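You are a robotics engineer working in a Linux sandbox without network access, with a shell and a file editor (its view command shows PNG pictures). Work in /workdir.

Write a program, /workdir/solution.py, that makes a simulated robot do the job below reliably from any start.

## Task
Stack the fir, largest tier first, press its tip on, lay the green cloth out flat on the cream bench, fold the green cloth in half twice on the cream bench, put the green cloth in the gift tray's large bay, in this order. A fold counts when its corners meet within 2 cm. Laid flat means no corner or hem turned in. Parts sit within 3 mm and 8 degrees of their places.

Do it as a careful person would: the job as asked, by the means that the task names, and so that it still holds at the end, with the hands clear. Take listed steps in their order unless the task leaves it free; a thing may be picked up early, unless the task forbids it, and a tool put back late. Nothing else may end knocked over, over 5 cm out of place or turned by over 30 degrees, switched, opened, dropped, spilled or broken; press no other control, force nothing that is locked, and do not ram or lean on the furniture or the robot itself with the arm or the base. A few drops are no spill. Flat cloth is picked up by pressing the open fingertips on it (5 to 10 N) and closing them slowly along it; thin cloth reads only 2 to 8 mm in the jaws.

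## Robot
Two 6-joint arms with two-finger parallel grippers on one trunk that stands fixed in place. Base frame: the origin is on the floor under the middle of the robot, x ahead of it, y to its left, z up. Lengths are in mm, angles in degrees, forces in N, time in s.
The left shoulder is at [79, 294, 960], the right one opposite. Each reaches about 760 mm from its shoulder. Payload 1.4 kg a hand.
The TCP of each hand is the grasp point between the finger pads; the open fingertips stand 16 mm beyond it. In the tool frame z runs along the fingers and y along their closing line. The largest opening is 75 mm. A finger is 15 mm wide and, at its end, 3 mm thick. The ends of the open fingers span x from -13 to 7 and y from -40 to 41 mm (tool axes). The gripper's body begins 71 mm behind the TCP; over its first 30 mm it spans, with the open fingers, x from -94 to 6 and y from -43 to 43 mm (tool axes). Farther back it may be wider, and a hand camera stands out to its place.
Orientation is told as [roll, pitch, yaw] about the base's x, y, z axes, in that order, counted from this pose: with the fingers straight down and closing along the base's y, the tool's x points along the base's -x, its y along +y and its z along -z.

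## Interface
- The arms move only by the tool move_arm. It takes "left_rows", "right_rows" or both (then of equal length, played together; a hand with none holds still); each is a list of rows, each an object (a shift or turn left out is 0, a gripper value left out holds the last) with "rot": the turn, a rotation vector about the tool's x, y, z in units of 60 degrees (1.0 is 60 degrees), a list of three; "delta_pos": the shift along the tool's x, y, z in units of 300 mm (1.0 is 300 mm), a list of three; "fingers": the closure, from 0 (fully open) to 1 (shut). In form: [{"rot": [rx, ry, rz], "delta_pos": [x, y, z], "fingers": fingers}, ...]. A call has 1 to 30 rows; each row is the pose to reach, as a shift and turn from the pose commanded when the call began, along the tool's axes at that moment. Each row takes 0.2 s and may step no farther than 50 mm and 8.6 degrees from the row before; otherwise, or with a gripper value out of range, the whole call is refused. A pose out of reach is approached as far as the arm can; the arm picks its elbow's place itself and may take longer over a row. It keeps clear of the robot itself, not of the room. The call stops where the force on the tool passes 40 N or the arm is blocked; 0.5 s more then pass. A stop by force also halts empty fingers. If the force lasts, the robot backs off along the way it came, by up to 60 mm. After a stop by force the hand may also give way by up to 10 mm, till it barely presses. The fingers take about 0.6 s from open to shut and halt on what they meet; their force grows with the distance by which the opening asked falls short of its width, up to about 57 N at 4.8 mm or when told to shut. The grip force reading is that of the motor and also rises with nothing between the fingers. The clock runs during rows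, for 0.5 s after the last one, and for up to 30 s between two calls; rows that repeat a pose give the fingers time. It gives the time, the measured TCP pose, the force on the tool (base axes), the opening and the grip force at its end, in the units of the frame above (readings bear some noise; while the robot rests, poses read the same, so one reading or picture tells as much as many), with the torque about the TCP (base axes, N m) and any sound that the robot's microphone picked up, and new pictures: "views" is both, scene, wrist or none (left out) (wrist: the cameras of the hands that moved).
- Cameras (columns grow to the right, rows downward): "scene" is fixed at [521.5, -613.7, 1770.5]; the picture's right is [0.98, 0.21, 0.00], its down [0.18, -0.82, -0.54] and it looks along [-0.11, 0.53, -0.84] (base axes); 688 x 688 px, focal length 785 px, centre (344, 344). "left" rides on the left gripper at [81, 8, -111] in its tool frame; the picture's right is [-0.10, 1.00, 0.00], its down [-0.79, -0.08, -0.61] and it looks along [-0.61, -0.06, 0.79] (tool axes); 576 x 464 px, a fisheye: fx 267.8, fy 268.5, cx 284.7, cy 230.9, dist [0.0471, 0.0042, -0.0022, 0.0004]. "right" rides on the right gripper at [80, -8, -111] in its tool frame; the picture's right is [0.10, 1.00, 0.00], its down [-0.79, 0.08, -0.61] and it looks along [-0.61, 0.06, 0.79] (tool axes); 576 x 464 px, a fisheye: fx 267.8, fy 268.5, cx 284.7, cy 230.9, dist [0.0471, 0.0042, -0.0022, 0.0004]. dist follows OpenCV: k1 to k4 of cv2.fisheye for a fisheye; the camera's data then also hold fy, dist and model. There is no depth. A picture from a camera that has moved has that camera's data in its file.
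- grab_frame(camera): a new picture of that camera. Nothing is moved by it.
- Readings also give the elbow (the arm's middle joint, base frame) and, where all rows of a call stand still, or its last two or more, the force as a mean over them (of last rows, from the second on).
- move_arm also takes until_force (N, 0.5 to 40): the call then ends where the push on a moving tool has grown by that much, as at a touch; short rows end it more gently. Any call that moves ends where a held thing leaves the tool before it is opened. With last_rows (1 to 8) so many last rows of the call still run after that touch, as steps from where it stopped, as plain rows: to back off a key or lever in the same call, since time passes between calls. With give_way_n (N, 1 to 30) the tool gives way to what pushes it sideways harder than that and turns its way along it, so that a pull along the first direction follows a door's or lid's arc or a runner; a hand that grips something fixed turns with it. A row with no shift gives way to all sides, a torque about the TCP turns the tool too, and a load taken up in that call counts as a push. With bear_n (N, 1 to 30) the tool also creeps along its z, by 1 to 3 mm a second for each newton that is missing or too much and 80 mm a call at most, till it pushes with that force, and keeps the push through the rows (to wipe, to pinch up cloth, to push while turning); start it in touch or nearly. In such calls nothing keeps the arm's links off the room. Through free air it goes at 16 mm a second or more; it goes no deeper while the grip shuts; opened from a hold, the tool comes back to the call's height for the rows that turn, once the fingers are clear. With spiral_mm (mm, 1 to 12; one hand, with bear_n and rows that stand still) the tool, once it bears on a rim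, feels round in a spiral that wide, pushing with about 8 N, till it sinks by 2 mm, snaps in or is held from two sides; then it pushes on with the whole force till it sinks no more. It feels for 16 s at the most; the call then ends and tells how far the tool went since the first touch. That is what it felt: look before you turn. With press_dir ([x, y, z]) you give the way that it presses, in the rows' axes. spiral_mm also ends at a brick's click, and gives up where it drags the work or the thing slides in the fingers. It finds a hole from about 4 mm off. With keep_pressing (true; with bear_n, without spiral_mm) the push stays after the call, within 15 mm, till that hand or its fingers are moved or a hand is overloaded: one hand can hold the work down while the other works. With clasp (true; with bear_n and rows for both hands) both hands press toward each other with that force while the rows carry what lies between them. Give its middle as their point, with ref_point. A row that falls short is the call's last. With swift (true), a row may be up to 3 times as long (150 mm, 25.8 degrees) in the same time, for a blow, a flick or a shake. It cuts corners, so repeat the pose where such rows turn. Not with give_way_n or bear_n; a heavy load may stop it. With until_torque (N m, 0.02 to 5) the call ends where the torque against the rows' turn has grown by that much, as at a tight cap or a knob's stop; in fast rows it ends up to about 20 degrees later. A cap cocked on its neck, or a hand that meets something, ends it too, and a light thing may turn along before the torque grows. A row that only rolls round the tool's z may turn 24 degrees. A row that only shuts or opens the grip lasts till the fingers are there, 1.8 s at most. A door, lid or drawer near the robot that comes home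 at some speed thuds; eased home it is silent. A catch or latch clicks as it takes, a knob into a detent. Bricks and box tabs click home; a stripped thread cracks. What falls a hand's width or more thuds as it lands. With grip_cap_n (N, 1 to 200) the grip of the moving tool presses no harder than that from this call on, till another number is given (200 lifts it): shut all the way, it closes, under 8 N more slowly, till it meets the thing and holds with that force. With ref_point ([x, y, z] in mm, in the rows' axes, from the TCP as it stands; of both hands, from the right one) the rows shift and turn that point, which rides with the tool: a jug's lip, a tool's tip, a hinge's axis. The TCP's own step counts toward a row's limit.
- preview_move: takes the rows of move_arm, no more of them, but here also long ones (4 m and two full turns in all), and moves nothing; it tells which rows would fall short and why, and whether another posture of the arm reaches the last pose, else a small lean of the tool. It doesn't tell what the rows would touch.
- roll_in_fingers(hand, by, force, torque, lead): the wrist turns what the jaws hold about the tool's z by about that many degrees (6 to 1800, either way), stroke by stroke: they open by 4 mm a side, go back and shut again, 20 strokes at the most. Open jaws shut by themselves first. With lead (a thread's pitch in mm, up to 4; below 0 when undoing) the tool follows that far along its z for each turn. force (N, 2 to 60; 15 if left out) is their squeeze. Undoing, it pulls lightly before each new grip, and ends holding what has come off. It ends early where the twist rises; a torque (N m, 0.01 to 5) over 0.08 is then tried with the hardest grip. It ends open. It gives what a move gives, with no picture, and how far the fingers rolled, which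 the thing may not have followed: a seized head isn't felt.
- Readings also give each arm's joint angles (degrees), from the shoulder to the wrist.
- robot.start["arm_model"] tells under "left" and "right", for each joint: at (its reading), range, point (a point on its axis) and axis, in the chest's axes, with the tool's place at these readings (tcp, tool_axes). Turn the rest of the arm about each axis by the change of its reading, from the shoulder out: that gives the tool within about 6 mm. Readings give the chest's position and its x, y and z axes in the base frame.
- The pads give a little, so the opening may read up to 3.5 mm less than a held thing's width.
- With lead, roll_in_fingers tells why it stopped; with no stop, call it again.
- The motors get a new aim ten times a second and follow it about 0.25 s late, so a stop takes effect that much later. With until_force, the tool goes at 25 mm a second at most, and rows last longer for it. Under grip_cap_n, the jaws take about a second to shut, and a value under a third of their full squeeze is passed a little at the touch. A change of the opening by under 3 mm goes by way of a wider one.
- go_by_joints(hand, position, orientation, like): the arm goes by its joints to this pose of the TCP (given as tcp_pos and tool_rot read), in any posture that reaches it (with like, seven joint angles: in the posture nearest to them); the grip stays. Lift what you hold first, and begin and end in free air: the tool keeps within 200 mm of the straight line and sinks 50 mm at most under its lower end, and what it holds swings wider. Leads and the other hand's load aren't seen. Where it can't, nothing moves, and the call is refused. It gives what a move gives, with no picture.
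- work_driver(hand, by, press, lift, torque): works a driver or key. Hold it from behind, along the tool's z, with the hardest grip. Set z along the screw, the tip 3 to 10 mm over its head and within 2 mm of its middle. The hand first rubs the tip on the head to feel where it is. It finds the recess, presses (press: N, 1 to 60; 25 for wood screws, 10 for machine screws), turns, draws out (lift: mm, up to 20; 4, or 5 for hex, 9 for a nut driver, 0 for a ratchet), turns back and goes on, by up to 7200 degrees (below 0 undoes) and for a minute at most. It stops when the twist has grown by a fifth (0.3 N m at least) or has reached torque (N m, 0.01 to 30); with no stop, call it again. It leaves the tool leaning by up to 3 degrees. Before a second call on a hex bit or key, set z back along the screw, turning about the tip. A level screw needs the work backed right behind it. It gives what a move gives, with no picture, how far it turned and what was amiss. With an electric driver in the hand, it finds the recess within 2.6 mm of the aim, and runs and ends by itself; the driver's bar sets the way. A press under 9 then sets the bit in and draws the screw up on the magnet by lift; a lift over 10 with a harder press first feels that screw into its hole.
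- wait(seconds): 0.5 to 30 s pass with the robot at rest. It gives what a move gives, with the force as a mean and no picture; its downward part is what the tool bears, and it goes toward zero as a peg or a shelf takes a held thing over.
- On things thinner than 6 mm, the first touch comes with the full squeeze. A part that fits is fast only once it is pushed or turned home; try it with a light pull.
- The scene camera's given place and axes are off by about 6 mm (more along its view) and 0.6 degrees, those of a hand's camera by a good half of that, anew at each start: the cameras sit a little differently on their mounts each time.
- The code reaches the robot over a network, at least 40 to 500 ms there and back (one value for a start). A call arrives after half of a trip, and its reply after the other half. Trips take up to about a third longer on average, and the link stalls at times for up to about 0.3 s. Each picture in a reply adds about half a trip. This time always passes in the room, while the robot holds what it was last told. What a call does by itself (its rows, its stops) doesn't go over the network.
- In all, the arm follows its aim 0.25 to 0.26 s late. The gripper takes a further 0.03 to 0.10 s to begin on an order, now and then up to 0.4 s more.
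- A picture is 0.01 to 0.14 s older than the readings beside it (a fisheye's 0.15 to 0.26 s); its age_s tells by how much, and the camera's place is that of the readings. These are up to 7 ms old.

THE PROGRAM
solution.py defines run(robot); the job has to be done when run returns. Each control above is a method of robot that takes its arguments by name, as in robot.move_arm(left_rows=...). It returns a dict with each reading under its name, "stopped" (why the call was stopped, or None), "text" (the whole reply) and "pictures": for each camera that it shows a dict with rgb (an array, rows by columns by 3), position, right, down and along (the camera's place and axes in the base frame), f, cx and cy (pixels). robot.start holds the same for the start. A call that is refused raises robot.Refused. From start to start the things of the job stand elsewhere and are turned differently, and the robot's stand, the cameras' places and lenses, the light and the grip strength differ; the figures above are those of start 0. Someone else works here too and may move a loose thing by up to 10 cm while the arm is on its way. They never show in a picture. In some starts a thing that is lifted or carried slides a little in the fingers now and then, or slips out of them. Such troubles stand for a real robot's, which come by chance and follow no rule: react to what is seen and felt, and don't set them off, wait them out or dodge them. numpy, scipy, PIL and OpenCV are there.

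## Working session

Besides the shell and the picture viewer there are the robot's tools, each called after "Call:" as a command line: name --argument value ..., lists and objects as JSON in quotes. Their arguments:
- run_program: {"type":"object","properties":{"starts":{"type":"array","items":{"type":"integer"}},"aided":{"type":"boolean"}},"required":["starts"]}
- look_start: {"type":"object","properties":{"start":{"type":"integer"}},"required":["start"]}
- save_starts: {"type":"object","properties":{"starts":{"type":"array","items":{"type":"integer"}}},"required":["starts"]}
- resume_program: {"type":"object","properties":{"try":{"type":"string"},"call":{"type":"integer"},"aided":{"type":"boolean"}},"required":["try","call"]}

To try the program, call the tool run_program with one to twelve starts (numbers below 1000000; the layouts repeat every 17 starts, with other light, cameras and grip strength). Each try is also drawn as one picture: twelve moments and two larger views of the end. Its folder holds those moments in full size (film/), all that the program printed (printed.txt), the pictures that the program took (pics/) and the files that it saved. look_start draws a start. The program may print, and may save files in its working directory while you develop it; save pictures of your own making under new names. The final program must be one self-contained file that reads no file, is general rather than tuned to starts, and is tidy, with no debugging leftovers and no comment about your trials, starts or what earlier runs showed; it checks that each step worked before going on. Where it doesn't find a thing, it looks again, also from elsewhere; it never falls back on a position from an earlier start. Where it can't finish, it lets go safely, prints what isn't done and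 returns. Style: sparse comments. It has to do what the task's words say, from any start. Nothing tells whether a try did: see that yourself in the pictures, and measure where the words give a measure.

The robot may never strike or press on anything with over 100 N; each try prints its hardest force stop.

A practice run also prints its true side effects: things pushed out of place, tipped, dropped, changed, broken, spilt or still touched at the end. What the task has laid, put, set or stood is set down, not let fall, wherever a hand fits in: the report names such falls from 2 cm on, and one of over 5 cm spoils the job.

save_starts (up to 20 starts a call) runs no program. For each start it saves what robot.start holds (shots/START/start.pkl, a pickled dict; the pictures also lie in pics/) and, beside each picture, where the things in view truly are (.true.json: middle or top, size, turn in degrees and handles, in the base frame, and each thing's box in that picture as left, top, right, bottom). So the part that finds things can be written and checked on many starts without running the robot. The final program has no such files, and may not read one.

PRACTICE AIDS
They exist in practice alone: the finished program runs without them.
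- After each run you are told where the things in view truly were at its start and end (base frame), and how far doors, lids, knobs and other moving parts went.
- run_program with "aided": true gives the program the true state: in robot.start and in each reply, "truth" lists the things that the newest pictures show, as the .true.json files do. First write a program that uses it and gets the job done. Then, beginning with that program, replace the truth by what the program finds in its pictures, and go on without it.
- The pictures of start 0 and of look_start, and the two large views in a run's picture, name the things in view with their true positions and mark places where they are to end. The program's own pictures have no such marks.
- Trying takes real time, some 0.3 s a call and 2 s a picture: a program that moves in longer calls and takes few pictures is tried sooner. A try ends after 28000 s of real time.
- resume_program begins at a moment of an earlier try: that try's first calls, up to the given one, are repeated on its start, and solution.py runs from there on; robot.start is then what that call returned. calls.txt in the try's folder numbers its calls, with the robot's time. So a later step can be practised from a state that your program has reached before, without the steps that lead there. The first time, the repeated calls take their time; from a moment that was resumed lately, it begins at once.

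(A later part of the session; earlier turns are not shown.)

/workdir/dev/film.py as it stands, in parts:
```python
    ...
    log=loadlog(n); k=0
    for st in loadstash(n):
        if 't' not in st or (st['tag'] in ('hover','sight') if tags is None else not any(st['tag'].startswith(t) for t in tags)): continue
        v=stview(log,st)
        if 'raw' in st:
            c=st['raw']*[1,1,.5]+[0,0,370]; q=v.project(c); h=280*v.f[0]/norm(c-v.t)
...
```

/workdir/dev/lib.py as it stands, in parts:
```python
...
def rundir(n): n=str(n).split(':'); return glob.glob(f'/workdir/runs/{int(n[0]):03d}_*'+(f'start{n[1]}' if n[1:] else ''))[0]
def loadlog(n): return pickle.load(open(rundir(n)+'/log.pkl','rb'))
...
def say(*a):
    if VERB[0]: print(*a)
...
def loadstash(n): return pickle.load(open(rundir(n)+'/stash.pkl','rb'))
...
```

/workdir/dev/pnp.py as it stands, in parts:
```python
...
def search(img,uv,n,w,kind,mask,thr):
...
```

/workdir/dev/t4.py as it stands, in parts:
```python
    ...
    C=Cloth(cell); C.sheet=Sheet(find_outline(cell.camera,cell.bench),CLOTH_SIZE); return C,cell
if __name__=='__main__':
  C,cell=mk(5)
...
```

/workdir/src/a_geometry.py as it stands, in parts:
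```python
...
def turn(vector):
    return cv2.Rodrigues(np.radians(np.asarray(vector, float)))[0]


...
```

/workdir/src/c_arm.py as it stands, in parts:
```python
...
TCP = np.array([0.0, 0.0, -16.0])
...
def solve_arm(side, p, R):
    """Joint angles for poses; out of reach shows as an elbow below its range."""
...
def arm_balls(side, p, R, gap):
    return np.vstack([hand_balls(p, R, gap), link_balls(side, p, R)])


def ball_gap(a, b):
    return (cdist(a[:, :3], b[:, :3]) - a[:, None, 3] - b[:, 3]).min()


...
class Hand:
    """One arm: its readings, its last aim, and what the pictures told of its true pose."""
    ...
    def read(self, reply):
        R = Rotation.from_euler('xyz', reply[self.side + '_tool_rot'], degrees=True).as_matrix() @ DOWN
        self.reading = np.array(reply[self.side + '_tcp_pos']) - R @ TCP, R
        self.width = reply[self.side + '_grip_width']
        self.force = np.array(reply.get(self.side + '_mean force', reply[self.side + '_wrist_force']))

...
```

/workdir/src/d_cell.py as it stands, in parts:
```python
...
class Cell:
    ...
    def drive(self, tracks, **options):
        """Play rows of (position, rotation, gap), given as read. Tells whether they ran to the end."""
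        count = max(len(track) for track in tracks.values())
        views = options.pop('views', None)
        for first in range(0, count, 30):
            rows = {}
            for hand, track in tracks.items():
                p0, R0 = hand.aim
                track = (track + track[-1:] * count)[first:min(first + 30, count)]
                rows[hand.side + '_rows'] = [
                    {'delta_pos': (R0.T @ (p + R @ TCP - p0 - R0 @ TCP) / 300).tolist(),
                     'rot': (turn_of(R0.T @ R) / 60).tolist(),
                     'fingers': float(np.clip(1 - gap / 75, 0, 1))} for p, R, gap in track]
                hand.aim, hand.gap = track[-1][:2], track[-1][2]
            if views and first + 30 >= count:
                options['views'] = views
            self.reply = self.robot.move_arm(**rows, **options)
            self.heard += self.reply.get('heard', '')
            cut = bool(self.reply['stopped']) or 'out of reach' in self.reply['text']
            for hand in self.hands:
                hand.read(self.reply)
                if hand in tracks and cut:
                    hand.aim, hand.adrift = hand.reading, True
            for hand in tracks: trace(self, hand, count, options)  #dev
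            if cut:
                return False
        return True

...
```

Call:
run_program --starts '[5,22,39,56,73,90,107,124,141,158,175,192]' --aided true

```text
start 5: the program ran to its end; ended at 151 s after 63 calls; force stops 0; side effects: none; picture: runs/015_start5/film.png
truly, at the start (base frame, mm): largest fir tier middle [279.0, -166.0, 748.0], turned -103.0 degrees; large fir tier middle [584.0, -195.0, 748.0], turned -146.0 degrees; middle fir tier middle [373.0, -122.0, 748.0], turned 84.0 degrees; small fir tier middle [365.0, -205.0, 748.0], turned 163.0 degrees; smallest fir tier middle [511.0, -167.0, 748.0], turned 164.0 degrees; fir tip middle [296.0, -99.0, 755.0], turned 82.0 degrees; green cloth middle [413.0, 158.0, 742.0], its own corners [[284.0, 326.0, 741.0], [481.0, 115.0, 742.0], [568.0, 4.0, 741.0], [464.0, 179.0, 741.0]], 64% lying open; cream bench top [457.0, -95.0, 740.0], turned -90.0 degrees; gift tray's large bay top [432.0, -390.0, 745.0], turned -90.0 degrees; fir tree foot middle [267.0, -340.0, 809.0], turned -90.0 degrees; gift tray middle [382.0, -390.0, 755.0], turned -90.0 degrees
truly, at the end (base frame, mm): largest fir tier middle [279.0, -166.0, 748.0], turned -103.0 degrees; large fir tier middle [584.0, -195.0, 748.0], turned -146.0 degrees; middle fir tier middle [373.0, -122.0, 748.0], turned 84.0 degrees; small fir tier middle [365.0, -205.0, 748.0], turned 163.0 degrees; smallest fir tier middle [511.0, -167.0, 748.0], turned 164.0 degrees; fir tip middle [296.0, -99.0, 755.0], turned 82.0 degrees; green cloth middle [433.0, 120.0, 742.0], its own corners [[513.0, 276.0, 741.0], [527.0, -23.0, 741.0], [529.0, -25.0, 741.0], [515.0, 275.0, 741.0]], 52% lying open; cream bench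 top [457.0, -95.0, 740.0], turned -90.0 degrees; gift tray's large bay top [432.0, -390.0, 745.0], turned -90.0 degrees; fir tree foot middle [267.0, -340.0, 809.0], turned -90.0 degrees; gift tray middle [382.0, -390.0, 755.0], turned -90.0 degrees

start 22: the program ran to its end; ended at 170 s after 67 calls; force stops 0; side effects: none; picture: runs/015_start22/film.png
truly, at the start (base frame, mm): largest fir tier middle [279.0, -166.0, 748.0], turned -103.0 degrees; large fir tier middle [584.0, -195.0, 748.0], turned -146.0 degrees; middle fir tier middle [373.0, -122.0, 748.0], turned 84.0 degrees; small fir tier middle [365.0, -205.0, 748.0], turned 163.0 degrees; smallest fir tier middle [511.0, -167.0, 748.0], turned 164.0 degrees; fir tip middle [296.0, -99.0, 755.0], turned 82.0 degrees; green cloth middle [413.0, 158.0, 742.0], its own corners [[284.0, 326.0, 741.0], [481.0, 115.0, 742.0], [568.0, 4.0, 741.0], [464.0, 179.0, 741.0]], 64% lying open; cream bench top [457.0, -95.0, 740.0], turned -90.0 degrees; gift tray's large bay top [432.0, -390.0, 745.0], turned -90.0 degrees; fir tree foot middle [267.0, -340.0, 809.0], turned -90.0 degrees; gift tray middle [382.0, -390.0, 755.0], turned -90.0 degrees
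truly, at the end (base frame, mm): largest fir tier middle [279.0, -166.0, 748.0], turned -103.0 degrees; large fir tier middle [584.0, -195.0, 748.0], turned -146.0 degrees; middle fir tier middle [373.0, -122.0, 748.0], turned 84.0 degrees; small fir tier middle [365.0, -205.0, 748.0], turned 163.0 degrees; smallest fir tier middle [511.0, -167.0, 748.0], turned 164.0 degrees; fir tip middle [209.0, -80.0, 755.0], turned 49.0 degrees; green cloth middle [403.0, 120.0, 743.0], its own corners [[459.0, 291.0, 741.0], [492.0, -5.0, 741.0], [509.0, -31.0, 741.0], [476.0, 255.0, 754.0]], 55% lying open; cream bench top [457.0, -95.0, 740.0], turned -90.0 degrees; gift tray's large bay top [432.0, -390.0, 745.0], turned -90.0 degrees; fir tree foot middle [267.0, -340.0, 809.0], turned -90.0 degrees; gift tray middle [382.0, -390.0, 755.0], turned -90.0 degrees

start 39: the program ran to its end; ended at 159 s after 61 calls; force stops 0; side effects: none; picture: runs/015_start39/film.png
truly, at the start (base frame, mm): largest fir tier middle [279.0, -166.0, 748.0], turned -103.0 degrees; large fir tier middle [584.0, -195.0, 748.0], turned -146.0 degrees; middle fir tier middle [373.0, -122.0, 748.0], turned 84.0 degrees; small fir tier middle [365.0, -205.0, 748.0], turned 163.0 degrees; smallest fir tier middle [511.0, -167.0, 748.0], turned 164.0 degrees; fir tip middle [296.0, -99.0, 755.0], turned 82.0 degrees; green cloth middle [413.0, 158.0, 742.0], its own corners [[284.0, 326.0, 741.0], [481.0, 115.0, 742.0], [568.0, 4.0, 741.0], [464.0, 179.0, 741.0]], 64% lying open; cream bench top [457.0, -95.0, 740.0], turned -90.0 degrees; gift tray's large bay top [432.0, -390.0, 745.0], turned -90.0 degrees; fir tree foot middle [267.0, -340.0, 809.0], turned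 -90.0 degrees; gift tray middle [382.0, -390.0, 755.0], turned -90.0 degrees
truly, at the end (base frame, mm): largest fir tier middle [279.0, -166.0, 748.0], turned -103.0 degrees; large fir tier middle [584.0, -195.0, 748.0], turned -146.0 degrees; middle fir tier middle [426.0, -125.0, 748.0], turned 86.0 degrees; small fir tier middle [365.0, -205.0, 748.0], turned 163.0 degrees; smallest fir tier middle [511.0, -167.0, 748.0], turned 164.0 degrees; fir tip middle [296.0, -99.0, 755.0], turned 82.0 degrees; green cloth middle [432.0, 113.0, 743.0], its own corners [[470.0, 291.0, 743.0], [535.0, 25.0, 741.0], [514.0, -54.0, 741.0], [523.0, 244.0, 741.0]], 53% lying open; cream bench top [457.0, -95.0, 740.0], turned -90.0 degrees; gift tray's large bay top [432.0, -390.0, 745.0], turned -90.0 degrees; fir tree foot middle [267.0, -340.0, 809.0], turned -90.0 degrees; gift tray middle [382.0, -390.0, 755.0], turned -90.0 degrees

start 56: the program ran to its end; ended at 138 s after 59 calls; force stops 1, the hardest at 40 N; side effects: none; picture: runs/015_start56/film.png
truly, at the start (base frame, mm): largest fir tier middle [279.0, -166.0, 748.0], turned -103.0 degrees; large fir tier middle [584.0, -195.0, 748.0], turned -146.0 degrees; middle fir tier middle [373.0, -122.0, 748.0], turned 84.0 degrees; small fir tier middle [365.0, -205.0, 748.0], turned 163.0 degrees; smallest fir tier middle [511.0, -167.0, 748.0], turned 164.0 degrees; fir tip middle [296.0, -99.0, 755.0], turned 82.0 degrees; green cloth middle [413.0, 158.0, 742.0], its own corners [[284.0, 326.0, 741.0], [481.0, 115.0, 742.0], [568.0, 4.0, 741.0], [464.0, 179.0, 741.0]], 64% lying open; cream bench top [457.0, -95.0, 740.0], turned -90.0 degrees; gift tray's large bay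 top [432.0, -390.0, 745.0], turned -90.0 degrees; fir tree foot middle [267.0, -340.0, 809.0], turned -90.0 degrees; gift tray middle [382.0, -390.0, 755.0], turned -90.0 degrees
truly, at the end (base frame, mm): largest fir tier middle [279.0, -166.0, 748.0], turned -103.0 degrees; large fir tier middle [584.0, -195.0, 748.0], turned -146.0 degrees; middle fir tier middle [373.0, -122.0, 748.0], turned 84.0 degrees; small fir tier middle [365.0, -205.0, 748.0], turned 163.0 degrees; smallest fir tier middle [511.0, -167.0, 748.0], turned 164.0 degrees; fir tip middle [296.0, -99.0, 755.0], turned 82.0 degrees; green cloth middle [399.0, 131.0, 743.0], its own corners [[398.0, 313.0, 741.0], [517.0, 51.0, 741.0], [492.0, -39.0, 741.0], [500.0, 258.0, 741.0]], 56% lying open; cream bench top [457.0, -95.0, 740.0], turned -90.0 degrees; gift tray's large bay top [432.0, -390.0, 745.0], turned -90.0 degrees; fir tree foot middle [267.0, -340.0, 809.0], turned -90.0 degrees; gift tray middle [382.0, -390.0, 755.0], turned -90.0 degrees

start 73: the program ran to its end; ended at 140 s after 67 calls; force stops 1, the hardest at 40 N; side effects: play cloth is still touched; picture: runs/015_start73/film.png
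truly, at the start (base frame, mm): largest fir tier middle [279.0, -166.0, 748.0], turned -103.0 degrees; large fir tier middle [584.0, -195.0, 748.0], turned -146.0 degrees; middle fir tier middle [373.0, -122.0, 748.0], turned 84.0 degrees; small fir tier middle [365.0, -205.0, 748.0], turned 163.0 degrees; smallest fir tier middle [511.0, -167.0, 748.0], turned 164.0 degrees; fir tip middle [296.0, -99.0, 755.0], turned 82.0 degrees; green cloth middle [413.0, 158.0, 742.0], its own corners [[284.0, 326.0, 741.0], [481.0, 115.0, 742.0], [568.0, 4.0, 741.0], [464.0, 179.0, 741.0]], 64% lying open; cream bench top [457.0, -95.0, 740.0], turned -90.0 degrees; gift tray's large bay top [432.0, -390.0, 745.0], turned -90.0 degrees; fir tree foot middle [267.0, -340.0, 809.0], turned -90.0 degrees; gift tray middle [382.0, -390.0, 755.0], turned -90.0 degrees
truly, at the end (base frame, mm): largest fir tier middle [279.0, -166.0, 748.0], turned -103.0 degrees; large fir tier middle [584.0, -195.0, 748.0], turned -146.0 degrees; middle fir tier middle [373.0, -122.0, 748.0], turned 84.0 degrees; small fir tier middle [365.0, -205.0, 748.0], turned 163.0 degrees; smallest fir tier middle [511.0, -167.0, 748.0], turned 164.0 degrees; fir tip middle [296.0, -99.0, 755.0], turned 82.0 degrees; green cloth middle [457.0, 109.0, 746.0], its own corners [[283.0, 261.0, 741.0], [333.0, 10.0, 741.0], [550.0, -34.0, 741.0], [605.0, 233.0, 741.0]], 73% lying open; cream bench top [457.0, -95.0, 740.0], turned -90.0 degrees; gift tray's large bay top [432.0, -390.0, 745.0], turned -90.0 degrees; fir tree foot middle [267.0, -340.0, 809.0], turned -90.0 degrees; gift tray middle [382.0, -390.0, 755.0], turned -90.0 degrees
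<run_path>.Failed: no pinch

start 90: the program ran to its end; ended at 142 s after 57 calls; force stops 0; side effects: none; picture: runs/015_start90/film.png
truly, at the start (base frame, mm): largest fir tier middle [279.0, -166.0, 748.0], turned -103.0 degrees; large fir tier middle [584.0, -195.0, 748.0], turned -146.0 degrees; middle fir tier middle [373.0, -122.0, 748.0], turned 84.0 degrees; small fir tier middle [365.0, -205.0, 748.0], turned 163.0 degrees; smallest fir tier middle [511.0, -167.0, 748.0], turned 164.0 degrees; fir tip middle [296.0, -99.0, 755.0], turned 82.0 degrees; green cloth middle [413.0, 158.0, 742.0], its own corners [[284.0, 326.0, 741.0], [481.0, 115.0, 742.0], [568.0, 4.0, 741.0], [464.0, 179.0, 741.0]], 64% lying open; cream bench top [457.0, -95.0, 740.0], turned -90.0 degrees; gift tray's large bay top [432.0, -390.0, 745.0], turned -90.0 degrees; fir tree foot middle [267.0, -340.0, 809.0], turned -90.0 degrees; gift tray middle [382.0, -390.0, 755.0], turned -90.0 degrees
truly, at the end (base frame, mm): largest fir tier middle [279.0, -166.0, 748.0], turned -103.0 degrees; large fir tier middle [584.0, -195.0, 748.0], turned -146.0 degrees; middle fir tier middle [373.0, -122.0, 748.0], turned 84.0 degrees; small fir tier middle [365.0, -205.0, 748.0], turned 163.0 degrees; smallest fir tier middle [511.0, -167.0, 748.0], turned 164.0 degrees; fir tip middle [296.0, -99.0, 755.0], turned 82.0 degrees; green cloth middle [404.0, 129.0, 745.0], its own corners [[455.0, 285.0, 741.0], [455.0, -3.0, 741.0], [457.0, 39.0, 742.0], [491.0, 249.0, 741.0]], 48% lying open; cream bench top [457.0, -95.0, 740.0], turned -90.0 degrees; gift tray's large bay top [432.0, -390.0, 745.0], turned -90.0 degrees; fir tree foot middle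 [267.0, -340.0, 809.0], turned -90.0 degrees; gift tray middle [382.0, -390.0, 755.0], turned -90.0 degrees

start 107: the program ran to its end; ended at 143 s after 58 calls; force stops 0; side effects: none; picture: runs/015_start107/film.png
truly, at the start (base frame, mm): largest fir tier middle [279.0, -166.0, 748.0], turned -103.0 degrees; large fir tier middle [584.0, -195.0, 748.0], turned -146.0 degrees; middle fir tier middle [373.0, -122.0, 748.0], turned 84.0 degrees; small fir tier middle [365.0, -205.0, 748.0], turned 163.0 degrees; smallest fir tier middle [511.0, -167.0, 748.0], turned 164.0 degrees; fir tip middle [296.0, -99.0, 755.0], turned 82.0 degrees; green cloth middle [413.0, 158.0, 742.0], its own corners [[284.0, 326.0, 741.0], [481.0, 115.0, 742.0], [568.0, 4.0, 741.0], [464.0, 179.0, 741.0]], 64% lying open; cream bench top [457.0, -95.0, 740.0], turned -90.0 degrees; gift tray's large bay top [432.0, -390.0, 745.0], turned -90.0 degrees; fir tree foot middle [267.0, -340.0, 809.0], turned -90.0 degrees; gift tray middle [382.0, -390.0, 755.0], turned -90.0 degrees
truly, at the end (base frame, mm): largest fir tier middle [279.0, -166.0, 748.0], turned -103.0 degrees; large fir tier middle [584.0, -195.0, 748.0], turned -146.0 degrees; middle fir tier middle [373.0, -122.0, 748.0], turned 84.0 degrees; small fir tier middle [365.0, -205.0, 748.0], turned 163.0 degrees; smallest fir tier middle [511.0, -167.0, 748.0], turned 164.0 degrees; fir tip middle [296.0, -99.0, 755.0], turned 82.0 degrees; green cloth middle [418.0, 121.0, 743.0], its own corners [[463.0, 303.0, 753.0], [520.0, 18.0, 741.0], [493.0, -58.0, 741.0], [530.0, 239.0, 741.0]], 56% lying open; cream bench top [457.0, -95.0, 740.0], turned -90.0 degrees; gift tray's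 large bay top [432.0, -390.0, 745.0], turned -90.0 degrees; fir tree foot middle [267.0, -340.0, 809.0], turned -90.0 degrees; gift tray middle [382.0, -390.0, 755.0], turned -90.0 degrees

start 124: the program ran to its end; ended at 149 s after 69 calls; force stops 0; side effects: play cloth is still touched; picture: runs/015_start124/film.png
truly, at the start (base frame, mm): largest fir tier middle [279.0, -166.0, 748.0], turned -103.0 degrees; large fir tier middle [584.0, -195.0, 748.0], turned -146.0 degrees; middle fir tier middle [373.0, -122.0, 748.0], turned 84.0 degrees; small fir tier middle [365.0, -205.0, 748.0], turned 163.0 degrees; smallest fir tier middle [511.0, -167.0, 748.0], turned 164.0 degrees; fir tip middle [296.0, -99.0, 755.0], turned 82.0 degrees; green cloth middle [413.0, 158.0, 742.0], its own corners [[284.0, 326.0, 741.0], [481.0, 115.0, 742.0], [568.0, 4.0, 741.0], [464.0, 179.0, 741.0]], 64% lying open; cream bench top [457.0, -95.0, 740.0], turned -90.0 degrees; gift tray's large bay top [432.0, -390.0, 745.0], turned -90.0 degrees; fir tree foot middle [267.0, -340.0, 809.0], turned -90.0 degrees; gift tray middle [382.0, -390.0, 755.0], turned -90.0 degrees
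truly, at the end (base frame, mm): largest fir tier middle [279.0, -166.0, 748.0], turned -103.0 degrees; large fir tier middle [584.0, -195.0, 748.0], turned -146.0 degrees; middle fir tier middle [373.0, -122.0, 748.0], turned 84.0 degrees; small fir tier middle [365.0, -205.0, 748.0], turned 163.0 degrees; smallest fir tier middle [511.0, -167.0, 748.0], turned 164.0 degrees; fir tip middle [296.0, -99.0, 755.0], turned 82.0 degrees; green cloth middle [471.0, 104.0, 746.0], its own corners [[303.0, 245.0, 741.0], [338.0, 63.0, 741.0], [517.0, 29.0, 741.0], [619.0, 186.0, 741.0]], 63% lying open; cream bench top [457.0, -95.0, 740.0], turned -90.0 degrees; gift tray's large bay top [432.0, -390.0, 745.0], turned -90.0 degrees; fir tree foot middle [267.0, -340.0, 809.0], turned -90.0 degrees
<run_path>.Failed: no pinch

start 141: the program ran to its end; ended at 151 s after 61 calls; force stops 0; side effects: none; picture: runs/015_start141/film.png
truly, at the start (base frame, mm): largest fir tier middle [279.0, -166.0, 748.0], turned -103.0 degrees; large fir tier middle [584.0, -195.0, 748.0], turned -146.0 degrees; middle fir tier middle [373.0, -122.0, 748.0], turned 84.0 degrees; small fir tier middle [365.0, -205.0, 748.0], turned 163.0 degrees; smallest fir tier middle [511.0, -167.0, 748.0], turned 164.0 degrees; fir tip middle [296.0, -99.0, 755.0], turned 82.0 degrees; green cloth middle [413.0, 158.0, 742.0], its own corners [[284.0, 326.0, 741.0], [481.0, 115.0, 742.0], [568.0, 4.0, 741.0], [464.0, 179.0, 741.0]], 64% lying open; cream bench top [457.0, -95.0, 740.0], turned -90.0 degrees; gift tray's large bay top [432.0, -390.0, 745.0], turned -90.0 degrees; fir tree foot middle [267.0, -340.0, 809.0], turned -90.0 degrees; gift tray middle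 [382.0, -390.0, 755.0], turned -90.0 degrees
truly, at the end (base frame, mm): largest fir tier middle [279.0, -166.0, 748.0], turned -103.0 degrees; large fir tier middle [584.0, -195.0, 748.0], turned -146.0 degrees; middle fir tier middle [373.0, -122.0, 748.0], turned 84.0 degrees; small fir tier middle [365.0, -205.0, 748.0], turned 163.0 degrees; smallest fir tier middle [511.0, -167.0, 748.0], turned 164.0 degrees; fir tip middle [296.0, -99.0, 755.0], turned 82.0 degrees; green cloth middle [387.0, 133.0, 744.0], its own corners [[412.0, 308.0, 741.0], [492.0, 22.0, 741.0], [504.0, -8.0, 741.0], [448.0, 272.0, 757.0]], 52% lying open; cream bench top [457.0, -95.0, 740.0], turned -90.0 degrees; gift tray's large bay top [432.0, -390.0, 745.0], turned -90.0 degrees; fir tree foot middle [267.0, -340.0, 809.0], turned -90.0 degrees; gift tray middle [382.0, -390.0, 755.0], turned -90.0 degrees

start 158: the program ran to its end; ended at 164 s after 57 calls; force stops 0; side effects: none; picture: runs/015_start158/film.png
truly, at the start (base frame, mm): largest fir tier middle [279.0, -166.0, 748.0], turned -103.0 degrees; large fir tier middle [584.0, -195.0, 748.0], turned -146.0 degrees; middle fir tier middle [373.0, -122.0, 748.0], turned 84.0 degrees; small fir tier middle [365.0, -205.0, 748.0], turned 163.0 degrees; smallest fir tier middle [511.0, -167.0, 748.0], turned 164.0 degrees; fir tip middle [296.0, -99.0, 755.0], turned 82.0 degrees; green cloth middle [413.0, 158.0, 742.0], its own corners [[284.0, 326.0, 741.0], [481.0, 115.0, 742.0], [568.0, 4.0, 741.0], [464.0, 179.0, 741.0]], 64% lying open; cream bench top [457.0, -95.0, 740.0], turned -90.0 degrees; gift tray's large bay top [432.0, -390.0, 745.0], turned -90.0 degrees;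 fir tree foot middle [267.0, -340.0, 809.0], turned -90.0 degrees; gift tray middle [382.0, -390.0, 755.0], turned -90.0 degrees
truly, at the end (base frame, mm): largest fir tier middle [279.0, -166.0, 748.0], turned -103.0 degrees; large fir tier middle [584.0, -195.0, 748.0], turned -146.0 degrees; middle fir tier middle [373.0, -122.0, 748.0], turned 84.0 degrees; small fir tier middle [365.0, -205.0, 748.0], turned 163.0 degrees; smallest fir tier middle [511.0, -167.0, 748.0], turned 164.0 degrees; fir tip middle [296.0, -99.0, 755.0], turned 82.0 degrees; green cloth middle [420.0, 116.0, 744.0], its own corners [[476.0, 287.0, 741.0], [457.0, -8.0, 741.0], [505.0, -63.0, 741.0], [506.0, 206.0, 741.0]], 57% lying open; cream bench top [457.0, -95.0, 740.0], turned -90.0 degrees; gift tray's large bay top [432.0, -390.0, 745.0], turned -90.0 degrees; fir tree foot middle [267.0, -340.0, 809.0], turned -90.0 degrees; gift tray middle [382.0, -390.0, 755.0], turned -90.0 degrees

start 175: the program ran to its end; ended at 145 s after 57 calls; force stops 1, the hardest at 45 N; side effects: none; picture: runs/015_start175/film.png
truly, at the start (base frame, mm): largest fir tier middle [279.0, -166.0, 748.0], turned -103.0 degrees; large fir tier middle [584.0, -195.0, 748.0], turned -146.0 degrees; middle fir tier middle [373.0, -122.0, 748.0], turned 84.0 degrees; small fir tier middle [365.0, -205.0, 748.0], turned 163.0 degrees; smallest fir tier middle [511.0, -167.0, 748.0], turned 164.0 degrees; fir tip middle [296.0, -99.0, 755.0], turned 82.0 degrees; green cloth middle [413.0, 158.0, 742.0], its own corners [[284.0, 326.0, 741.0], [481.0, 115.0, 742.0], [568.0, 4.0, 741.0], [464.0, 179.0, 741.0]], 64% lying open; cream bench top [457.0, -95.0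, 740.0], turned -90.0 degrees; gift tray's large bay top [432.0, -390.0, 745.0], turned -90.0 degrees; fir tree foot middle [267.0, -340.0, 809.0], turned -90.0 degrees; gift tray middle [382.0, -390.0, 755.0], turned -90.0 degrees
truly, at the end (base frame, mm): largest fir tier middle [279.0, -166.0, 748.0], turned -103.0 degrees; large fir tier middle [584.0, -195.0, 748.0], turned -146.0 degrees; middle fir tier middle [373.0, -122.0, 748.0], turned 84.0 degrees; small fir tier middle [365.0, -205.0, 748.0], turned 163.0 degrees; smallest fir tier middle [511.0, -167.0, 748.0], turned 164.0 degrees; fir tip middle [296.0, -99.0, 755.0], turned 82.0 degrees; green cloth middle [437.0, 129.0, 745.0], its own corners [[392.0, 275.0, 741.0], [309.0, 35.0, 741.0], [544.0, -39.0, 741.0], [575.0, 204.0, 741.0]], 68% lying open; cream bench top [457.0, -95.0, 740.0], turned -90.0 degrees; gift tray's large bay top [432.0, -390.0, 745.0], turned -90.0 degrees; fir tree foot middle [267.0, -340.0, 809.0], turned -90.0 degrees; gift tray middle [382.0, -390.0, 755.0], turned -90.0 degrees

start 192: the program ran to its end; ended at 149 s after 60 calls; force stops 0; side effects: none; picture: runs/015_start192/film.png
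truly, at the start (base frame, mm): largest fir tier middle [279.0, -166.0, 748.0], turned -103.0 degrees; large fir tier middle [584.0, -195.0, 748.0], turned -146.0 degrees; middle fir tier middle [373.0, -122.0, 748.0], turned 84.0 degrees; small fir tier middle [365.0, -205.0, 748.0], turned 163.0 degrees; smallest fir tier middle [511.0, -167.0, 748.0], turned 164.0 degrees; fir tip middle [296.0, -99.0, 755.0], turned 82.0 degrees; green cloth middle [413.0, 158.0, 742.0], its own corners [[284.0, 326.0, 741.0], [481.0, 115.0, 742.0], [568.0, 4.0, 741.0], [464.0, 179.0, 741.0]], 64% lying open; cream bench top [457.0, -95.0, 740.0], turned -90.0 degrees; gift tray's large bay top [432.0, -390.0, 745.0], turned -90.0 degrees; fir tree foot middle [267.0, -340.0, 809.0], turned -90.0 degrees; gift tray middle [382.0, -390.0, 755.0], turned -90.0 degrees
truly, at the end (base frame, mm): largest fir tier middle [279.0, -166.0, 748.0], turned -103.0 degrees; large fir tier middle [584.0, -195.0, 748.0], turned -146.0 degrees; middle fir tier middle [373.0, -122.0, 748.0], turned 84.0 degrees; small fir tier middle [365.0, -205.0, 748.0], turned 163.0 degrees; smallest fir tier middle [511.0, -167.0, 748.0], turned 164.0 degrees; fir tip middle [296.0, -99.0, 755.0], turned 82.0 degrees; green cloth middle [405.0, 113.0, 743.0], its own corners [[503.0, 260.0, 741.0], [483.0, -38.0, 741.0], [491.0, -34.0, 741.0], [486.0, 267.0, 742.0]], 48% lying open; cream bench top [457.0, -95.0, 740.0], turned -90.0 degrees; gift tray's large bay top [432.0, -390.0, 745.0], turned -90.0 degrees; fir tree foot middle [267.0, -340.0, 809.0], turned -90.0 degrees; gift tray middle [382.0, -390.0, 755.0], turned -90.0 degrees
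```

```bash
cd /workdir/dev
R=$(for s in 5 22 39 56 73 90 107 124 141 158 175 192; do echo 15:$s; done); python3 film.py 200 9 $R -t look_,open >/dev/null; cat > t7.py <<'E'
from lib import *
import re
for s in range(5,193,17):
    t=open(rundir(f'15:{s}')+'/say.txt').read()
    print(s,re.search(r'VARIANT (.*)',t)[1],' '.join(re.findall(r'PINCH (.*)',t)),re.findall(r'TRUE .*\] (.*)',t)[2:3],len(re.findall('RESTATE',t)),len(re.findall('refused',t)),len(re.findall('stopped',t)))
E
python3 t7.py; python3 - <<'E'
s=open('/workdir/dev/film.py').read()
s=s.replace("    for st in loadstash(n):\n","    cnt={}\n    for st in loadstash(n):\n        cnt[st['tag']]=cnt.get(st['tag'],-1)+1; st['tag']+=str(cnt[st['tag']])\n").replace("st['tag'] in ('hover','sight')","st['tag'][:5] in ('hover','sight')")
open('/workdir/dev/film.py','w').write(s)
E
python3 film.py 210 8 $R -t look2,open; grep -A1 RESTATE ../runs/015_start22/say.txt | head -8
```

```text
5 (45, 14, 56, 0, 7, 'press') [2.0, 2.2] [2.0, 2.0] [1.8, 2.0] ['1.0 747.0'] 2 0 0
22 (45, 28, 70, 1, 9, 'press') [1.9, 2.3] [1.5, 0.0] [1.9] [1.5, 1.9] ['0.99 754.0'] 2 0 0
39 (45, 5, 70, 1, 7, 'air') [2.2, 2.2] [1.9, 1.9] [2.6, 1.9] ['0.9 760.0'] 4 0 2
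56 (45, 14, 70, 0.5, 7, 'air') [2.2, 2.2] [2.0, 2.1] [2.0, 2.0] ['0.85 760.0'] 6 0 4
73 (90, 10, 56, 1, 7, 'press') [2.4, 2.2] [1.9, 1.9] [1.9, 0.0] [0.0] [0.0] ['0.77 784.0'] 2 0 1
90 (90, 10, 56, 0.5, 7, 'air') [2.2, 2.4] [1.9, 1.9] [2.2, 1.6] ['0.75 781.0'] 3 0 2
107 (90, -8, 70, 1, 7, 'air') [2.2, 1.9] [1.9, 1.9] [1.9, 1.6] ['0.82 771.0'] 3 0 2
124 (90, 22, 60, 1, 9, 'press') [2.1, 2.1] [1.8, 1.8] [0.0, 2.8] [0.0] [0.0] ['0.65 781.0'] 4 0 4
141 (0, 10, 56, 0, 7, 'press') [2.3, 2.6] [2.0, 2.0] [2.0, 2.3] ['0.86 768.0'] 2 0 0
158 (0, -8, 70, 0, 7, 'air') [2.0, 7.5] [2.0, 2.0] [1.7, 1.7] ['0.84 769.0'] 2 0 0
175 (0, 25, 56, 0, 7, 'air') [2.0, 2.0] [2.0, 1.7] [7.1, 1.7] ['0.76 773.0'] 3 0 5
192 (90, -20, 64, 0, 7, 'air') [2.1, 2.1] [2.1, 1.8] [2.3, 2.0] ['0.95 758.0'] 4 0 2
   RESTATE
  . 1 l t 0.9 n 0 [271.9 30.7 951.8] e [-0.1 -0. -0. ] F [0.7 0.2 0.1] w 74.9 
--
   RESTATE
  . 3 r t 4.2 n 0 [308.9 -248.5 982.4] e [0.1 -0.1 -0.1] F [0.7 0.6 0.2] w 74.9 
```

View /workdir/dev/a.jpg

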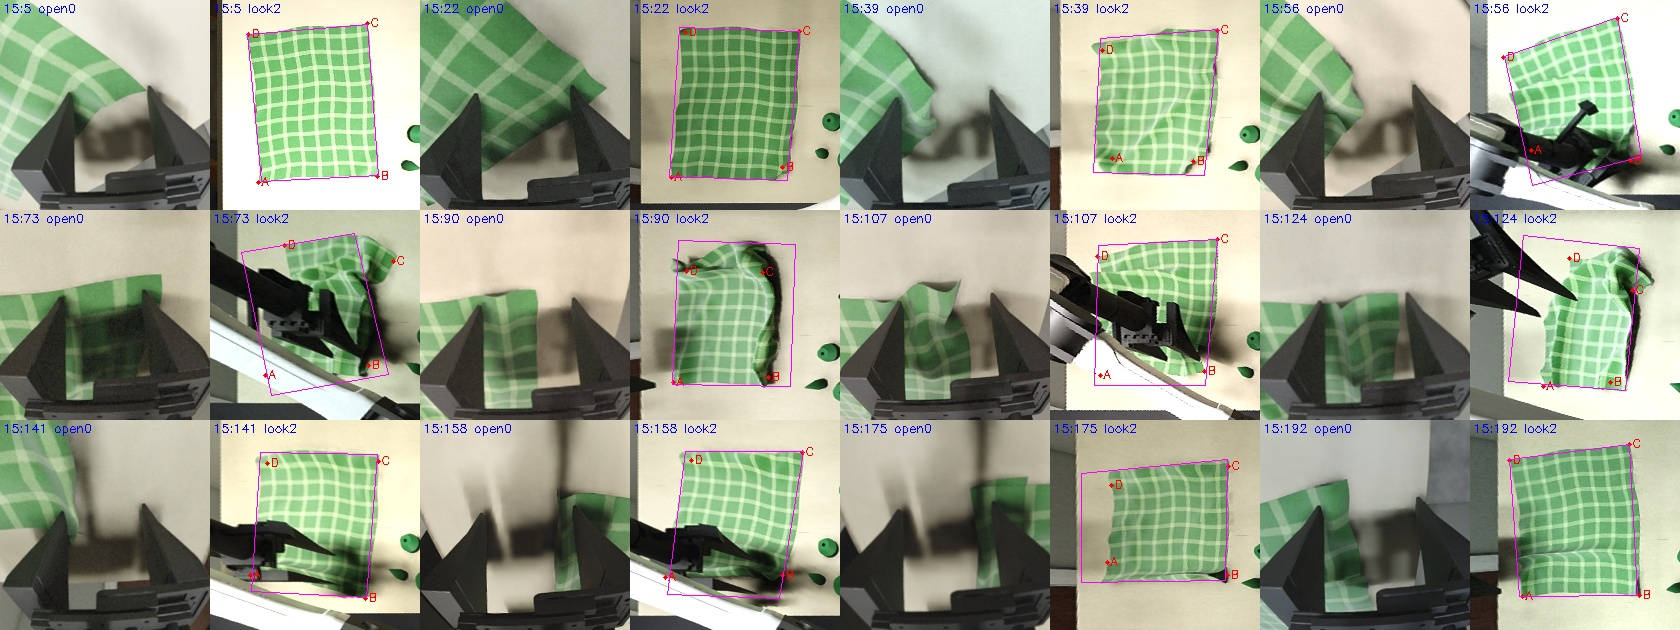

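```bash
cd /workdir/dev; python3 film.py 240 7 15:5 15:22 15:39 15:192 -t look1,hang1,laid1,hang2,laid2,look3,pinch; grep -h -o 'stopped.*' ../runs/015*/say.txt | sed 's/row [0-9]*//' | cut -c1-150 | sort | uniq -c; grep -B2 'N)\|force' ../runs/015_start{56,73,175}/say.txt | cut -c25-210 | head -12; grep -c 'out of reach' ../runs/015*/say.txt | cut -d: -f2 | xargs;  grep -h 'carry spare' ../runs/015*/say.txt | awk '{print $3}' | xargs
```

```text
      2 stopped in  (left hand): the arm was blocked (arm near the other arm); the commanded pose is now the measured one {'stops so far': 1}
      2 stopped in  (left hand): the arm was blocked (arm near the other arm); the commanded pose is now the measured one {'the left forearm leant on somethin
      2 stopped in  (left hand): the arm was blocked (forearm on the other arm); the commanded pose is now the measured one {'the left forearm leant on someth
      2 stopped in  (left hand): the arm was blocked (hand on the other arm); the commanded pose is now the measured one {'the left forearm leant on something
      1 stopped in  (left hand): the force on the tool passed its limit at 40 N (the readings are from after the stop); the commanded pose is now the measured
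      1 stopped in  (left hand): the force on the tool passed its limit at 45 N (the readings are from after the stop) (hand on the other arm); the commanded 
      4 stopped in  (left hand): the held thing left the tool; the commanded pose is now the measured one 
      1 stopped in  (right hand): the arm was blocked (arm near the robot's body); the commanded pose is now the measured one {'right hand out of reach, appro
      2 stopped in  (right hand): the arm was blocked (arm near the robot's body); the commanded pose is now the measured one {'stops so far': '2, the hardest
      1 stopped in  (right hand): the force on the tool passed its limit at 40 N (the readings are from after the stop); the commanded pose is now the measure
      4 stopped in  (right hand): the held thing left the tool; the commanded pose is now the measured one 
txt-  . 20 r t 54.8 n 3 [559.8 0.3 791.7] e [2.2 1.4 1.9] F [-2.6 -1.4 -0.1] w 40.3 
txt-  . 20 l t 54.8 n 3 [505. 242.3 788.9] e [1.3 -1.5 -1.2] F [4.2 -0.7 0. ] w 40.3 
txt:  . 21 l t 56.1 n 11 [488.9 256.8 826.8] e [0. 0. 0.] F [-4.9 1.2 -0.1] w 40.3 stopped in row 4 (right hand): the force on the tool passed its limit at 40 N (the readings are from af

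txt-  . 62 l t 132.5 n 5 [416.3 286.9 748. ] e [-0.6 0.7 -0. ] F [-0.2 0.4 0.9] w 63.8 
txt-  . 63 l t 134.2 n 5 [414.4 289.4 740.2] e [1.9 -3.3 5.4] F [-2.7 0.9 14.8] w 63.6 
txt:  . 64 l t 136.7 n 9 [419. 289.5 741.4] e [0. 0. 0.] F [-1. 2. 13.5] w 0.0 stopped in row 8 (left hand): the force on the tool passed its limit at 40 N (the readings are from after t

.txt-   RESTATE
.txt-  . 55 l t 143.7 n 0 [412.7 -3.1 785. ] e [0.9 -5.1 -5.1] F [3.6 4.1 -9.1] w 16.7 {'the left forearm leant on something, up to 5 N': '', 'stops so far': 2}
.txt:  . 56 l t 145.2 n 19 [413.6 -25. 854.4] e [0. 0. 0.] F [3.1 -2.3 -1.8] w 16.7 stopped in row 4 (left hand): the force on the tool passed its limit at 45 N (the readings are from af
0 6 0 0 4 0 0 0 0 4 0 0
10.0 -13.2 4.4 7.7 -15.2 8.4 5.7 5.0 8.2 7.7 10.4 7.4 8.5 7.7 10.2 -13.7 10.0 7.4 4.9 10.3 10.1 6.0 2.7 8.6 7.9 3.5 3.6 6.7 10.8 10.3 -13.4 8.4 -13.7 10.0
```

View /workdir/dev/a.jpg

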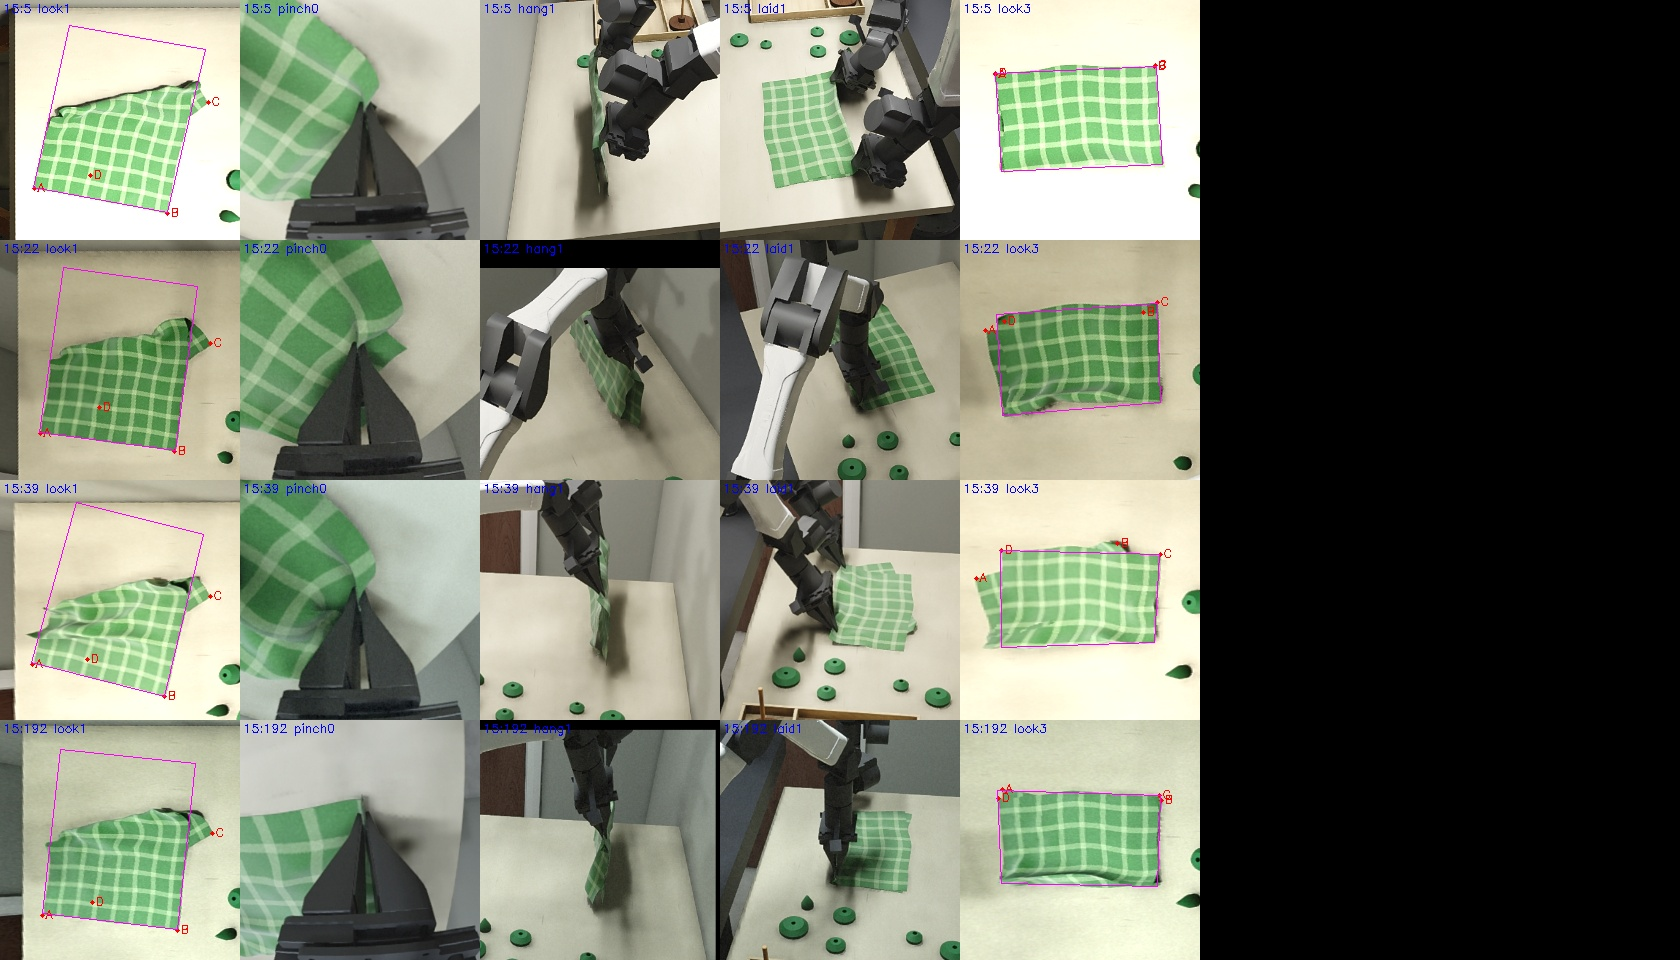

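```bash
cd /workdir/dev; grep -h 'TRUE' ../runs/015_start{5,22,192}/say.txt | cut -c1-100; cat > t8.py <<'E'
from lib import *
def replay(n,calls):
    log=loadlog(n); H={s:Hand(s,log[0][2]) for s in ('left','right')}
    for i,(name,kw,r) in enumerate(log):
        if 'left_tcp_pos' not in r: continue
        if i in calls:
            G=[]
            for k in range(max(len(kw.get(s+'_rows',[])) for s in H)):
                P={}
                for s,h in H.items():
                    p,R=h.reading
                    if s+'_rows' in kw: row=kw[s+'_rows'][k]; R2=R@turn(60*np.array(row['rot'])); p=p+R@TCP+R@np.array(row['delta_pos'])*300-R2@TCP; R=R2
                    P[s]=arm_balls(s,p,R,h.width)
                G.append(round(ball_gap(*P.values())))
            print(n,i,G)
        for h in H.values(): h.read(r)
        if i in calls:
            a,b=[arm_balls(s,*h.reading,h.width) for s,h in H.items()]; D=cdist(a[:,:3],b[:,:3])-a[:,None,3]-b[:,3]; ij=np.unravel_index(D.argmin(),D.shape)
            print('   ',[(np.int32(h.reading[0]).tolist(),np.int32(r[s+'_tool_rot']).tolist(),np.int32(solve_arm(s,*h.reading)).tolist()) for s,h in H.items()],round(D.min()),ij,(r['stopped'] or '')[18:90])
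if __name__=='__main__':
    replay('15:56',(20,21,22)); replay('15:175',(45,47,49,50,51,52,53))
E
python3 t8.py; grep -h 'route lack' ../runs/015*/say.txt | xargs; grep 'stopped\|fold1' ../runs/015_start{56,175}/say.txt | cut -c30-200
```

```text
TRUE [[281, 324, 741], [478, 113, 742], [565, 2, 741], [461, 177, 741]] 0.64 758.0
TRUE [[351, 313, 741], [297, 24, 741], [537, -65, 741], [379, 191, 741]] 0.65 767.0
TRUE [[249, 265, 741], [264, -31, 741], [642, -6, 741], [615, 290, 741]] 1.0 747.0
TRUE [[510, 274, 741], [524, -25, 741], [526, -27, 741], [512, 273, 741]] 0.52 760.0
TRUE [[280, 325, 741], [478, 114, 742], [565, 3, 741], [460, 178, 741]] 0.64 758.0
TRUE [[346, 303, 741], [307, 12, 741], [539, -67, 741], [400, 176, 741]] 0.64 761.0
TRUE [[232, 275, 741], [257, 0, 741], [595, -42, 741], [592, 242, 754]] 0.99 754.0
TRUE [[455, 290, 741], [489, -6, 741], [506, -32, 741], [472, 254, 754]] 0.55 772.0
TRUE [[295, 318, 741], [491, 106, 742], [578, -5, 741], [474, 170, 741]] 0.64 758.0
TRUE [[346, 300, 741], [313, 8, 741], [523, -69, 741], [373, 192, 741]] 0.64 768.0
TRUE [[282, 282, 741], [286, -9, 749], [659, 17, 741], [620, 313, 741]] 0.95 758.0
TRUE [[513, 251, 741], [493, -47, 741], [501, -43, 741], [496, 258, 742]] 0.48 770.0
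15:56 20 [89, 90, 90]
    [([499, 245, 785], [-1, 0, -78], [-11, 51, 70, 58, 90, 66]), ([551, 5, 797], [-6, -24, 100], [29, 75, 21, 67, 69, -66])] 89 (np.int64(30), np.int64(10)) 
15:56 21 [100, 111, 126, 144, 165, 185, 205, 226, 248, 269, 269]
    [([483, 259, 823], [0, 0, -66], [-10, 44, 74, 60, 90, 56]), ([538, 0, 781], [-3, -23, 98], [29, 76, 22, 68, 69, -66])] 110 (np.int64(23), np.int64(10)) right hand): the force on the tool passed its limit at 40 N (the reading
15:56 22 [123, 122, 122, 128, 140, 147, 156, 182, 213, 242, 274, 307, 342, 378, 412, 444, 475, 503, 505, 505, 505, 503, 499, 493, 482, 468, 452, 435, 418, 404]
    [([483, 260, 823], [0, 0, -66], [-10, 44, 74, 60, 90, 56]), ([520, -62, 1062], [-20, -28, 99], [24, 43, 24, 82, 70, -64])] 203 (np.int64(50), np.int64(10)) 
15:175 45 [19, 21, 23, 24, 24, 24, 24]
    [([562, 158, 741], [0, -13, -1], [-15, 66, 51, 49, 86, -14]), ([317, 169, 753], [-5, 20, 173], [71, 60, 68, 41, 108, -104])] 22 (np.int64(41), np.int64(52)) 
15:175 47 [23, 23, 23, 23, 23, 23, 23, 23, 23]
    [([563, 156, 740], [0, -13, -1], [-15, 66, 51, 48, 86, -14]), ([320, 171, 753], [-5, 20, 173], [71, 60, 68, 40, 108, -104])] 23 (np.int64(41), np.int64(52)) 
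15:175 50 [10, 8, 1, -3, -6, -11, -14, -13, -11, -18, -20, -25, -31, -35, -35, -35, -33, -36, -40, -40, -39, -43, -45, -47, -49, -51, -52, -53, -54, -54]
    [([558, 131, 764], [5, -14, -15], [-20, 65, 49, 51, 82, -5]), ([350, 180, 777], [-14, 15, 161], [67, 59, 65, 39, 103, -98])] 4 (np.int64(43), np.int64(51)) 
15:175 52 [7, 13, 7, 2, -8, -21, -31, -33, -21, -29, -43, -53, -53, -53]
    [([431, 7, 751], [29, -12, -75], [-48, 45, 98, 11, 69, 28]), ([356, 197, 778], [-39, -11, 113], [68, 55, 77, 10, 110, -47])] -7 (np.int64(48), np.int64(49)) 
15:175 53 [-9, -12, -15, -18, -21, -25, -29, -33, -36, -40, -43, -46, -49, -52, -54, -55]
    [([419, -1, 749], [29, -12, -78], [-50, 44, 100, 9, 69, 29]), ([347, 192, 780], [-39, -11, 111], [69, 54, 78, 11, 112, -44])] -11 (np.int64(48), np.int64(49)) left hand): the arm was blocked (hand on the other arm); the commanded p

 . 21 l t 56.1 n 11 [488.9 256.8 826.8] e [0. 0. 0.] F [-4.9 1.2 -0.1] w 40.3 stopped in row 4 (right hand): the force on the tool passed its limit at 40 N (the readings a
 . 40 l t 97.2 n 3 [278.9 254.3 754.5] e [0. 0. 0.] F [-0.1 -0.7 0.8] w 74.6 stopped in row 2 (right hand): the arm was blocked (arm near the robot's body); the commanded 
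 . 40 r t 97.2 n 3 [282.2 8.5 754.1] e [0. 0. 0.] F [0. -0.7 -0.3] w 74.6 stopped in row 2 (right hand): the arm was blocked (arm near the robot's body); the commanded pos
old1 24.0
 . 45 r t 102.1 n 12 [282.2 8.4 754.1] e [0. 0. 0.] F [-0.4 0.7 0.4] w 49.6 stopped in row 1 (right hand): the arm was blocked (arm near the robot's body); the commanded p
fold1 16.280532921037945
  . 48 l t 136.0 n 22 [559.4 156.9 747.2] e [0. 0. 0.] F [2.1 -1.3 3.1] w 1.7 stopped in row 2 (left hand): the arm was blocked (arm near the other arm); the commanded pos
  . 48 r t 136.0 n 22 [325.6 169. 745.8] e [0. 0. 0.] F [0.7 2.8 1.6] w 1.7 stopped in row 2 (left hand): the arm was blocked (arm near the other arm); the commanded pose 
  . 53 l t 141.6 n 16 [411.7 2.1 752.8] e [0. 0. 0.] F [5.7 -1.3 -5.8] w 16.7 stopped in row 4 (left hand): the arm was blocked (hand on the other arm); the commanded pose
  . 53 r t 141.6 n 16 [351. 188.5 771.1] e [0. 0. 0.] F [-6.2 -1.9 5.5] w 16.3 stopped in row 4 (left hand): the arm was blocked (hand on the other arm); the commanded pos
  . 56 l t 145.2 n 19 [413.6 -25. 854.4] e [0. 0. 0.] F [3.1 -2.3 -1.8] w 16.7 stopped in row 4 (left hand): the force on the tool passed its limit at 45 N (the readings a
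```

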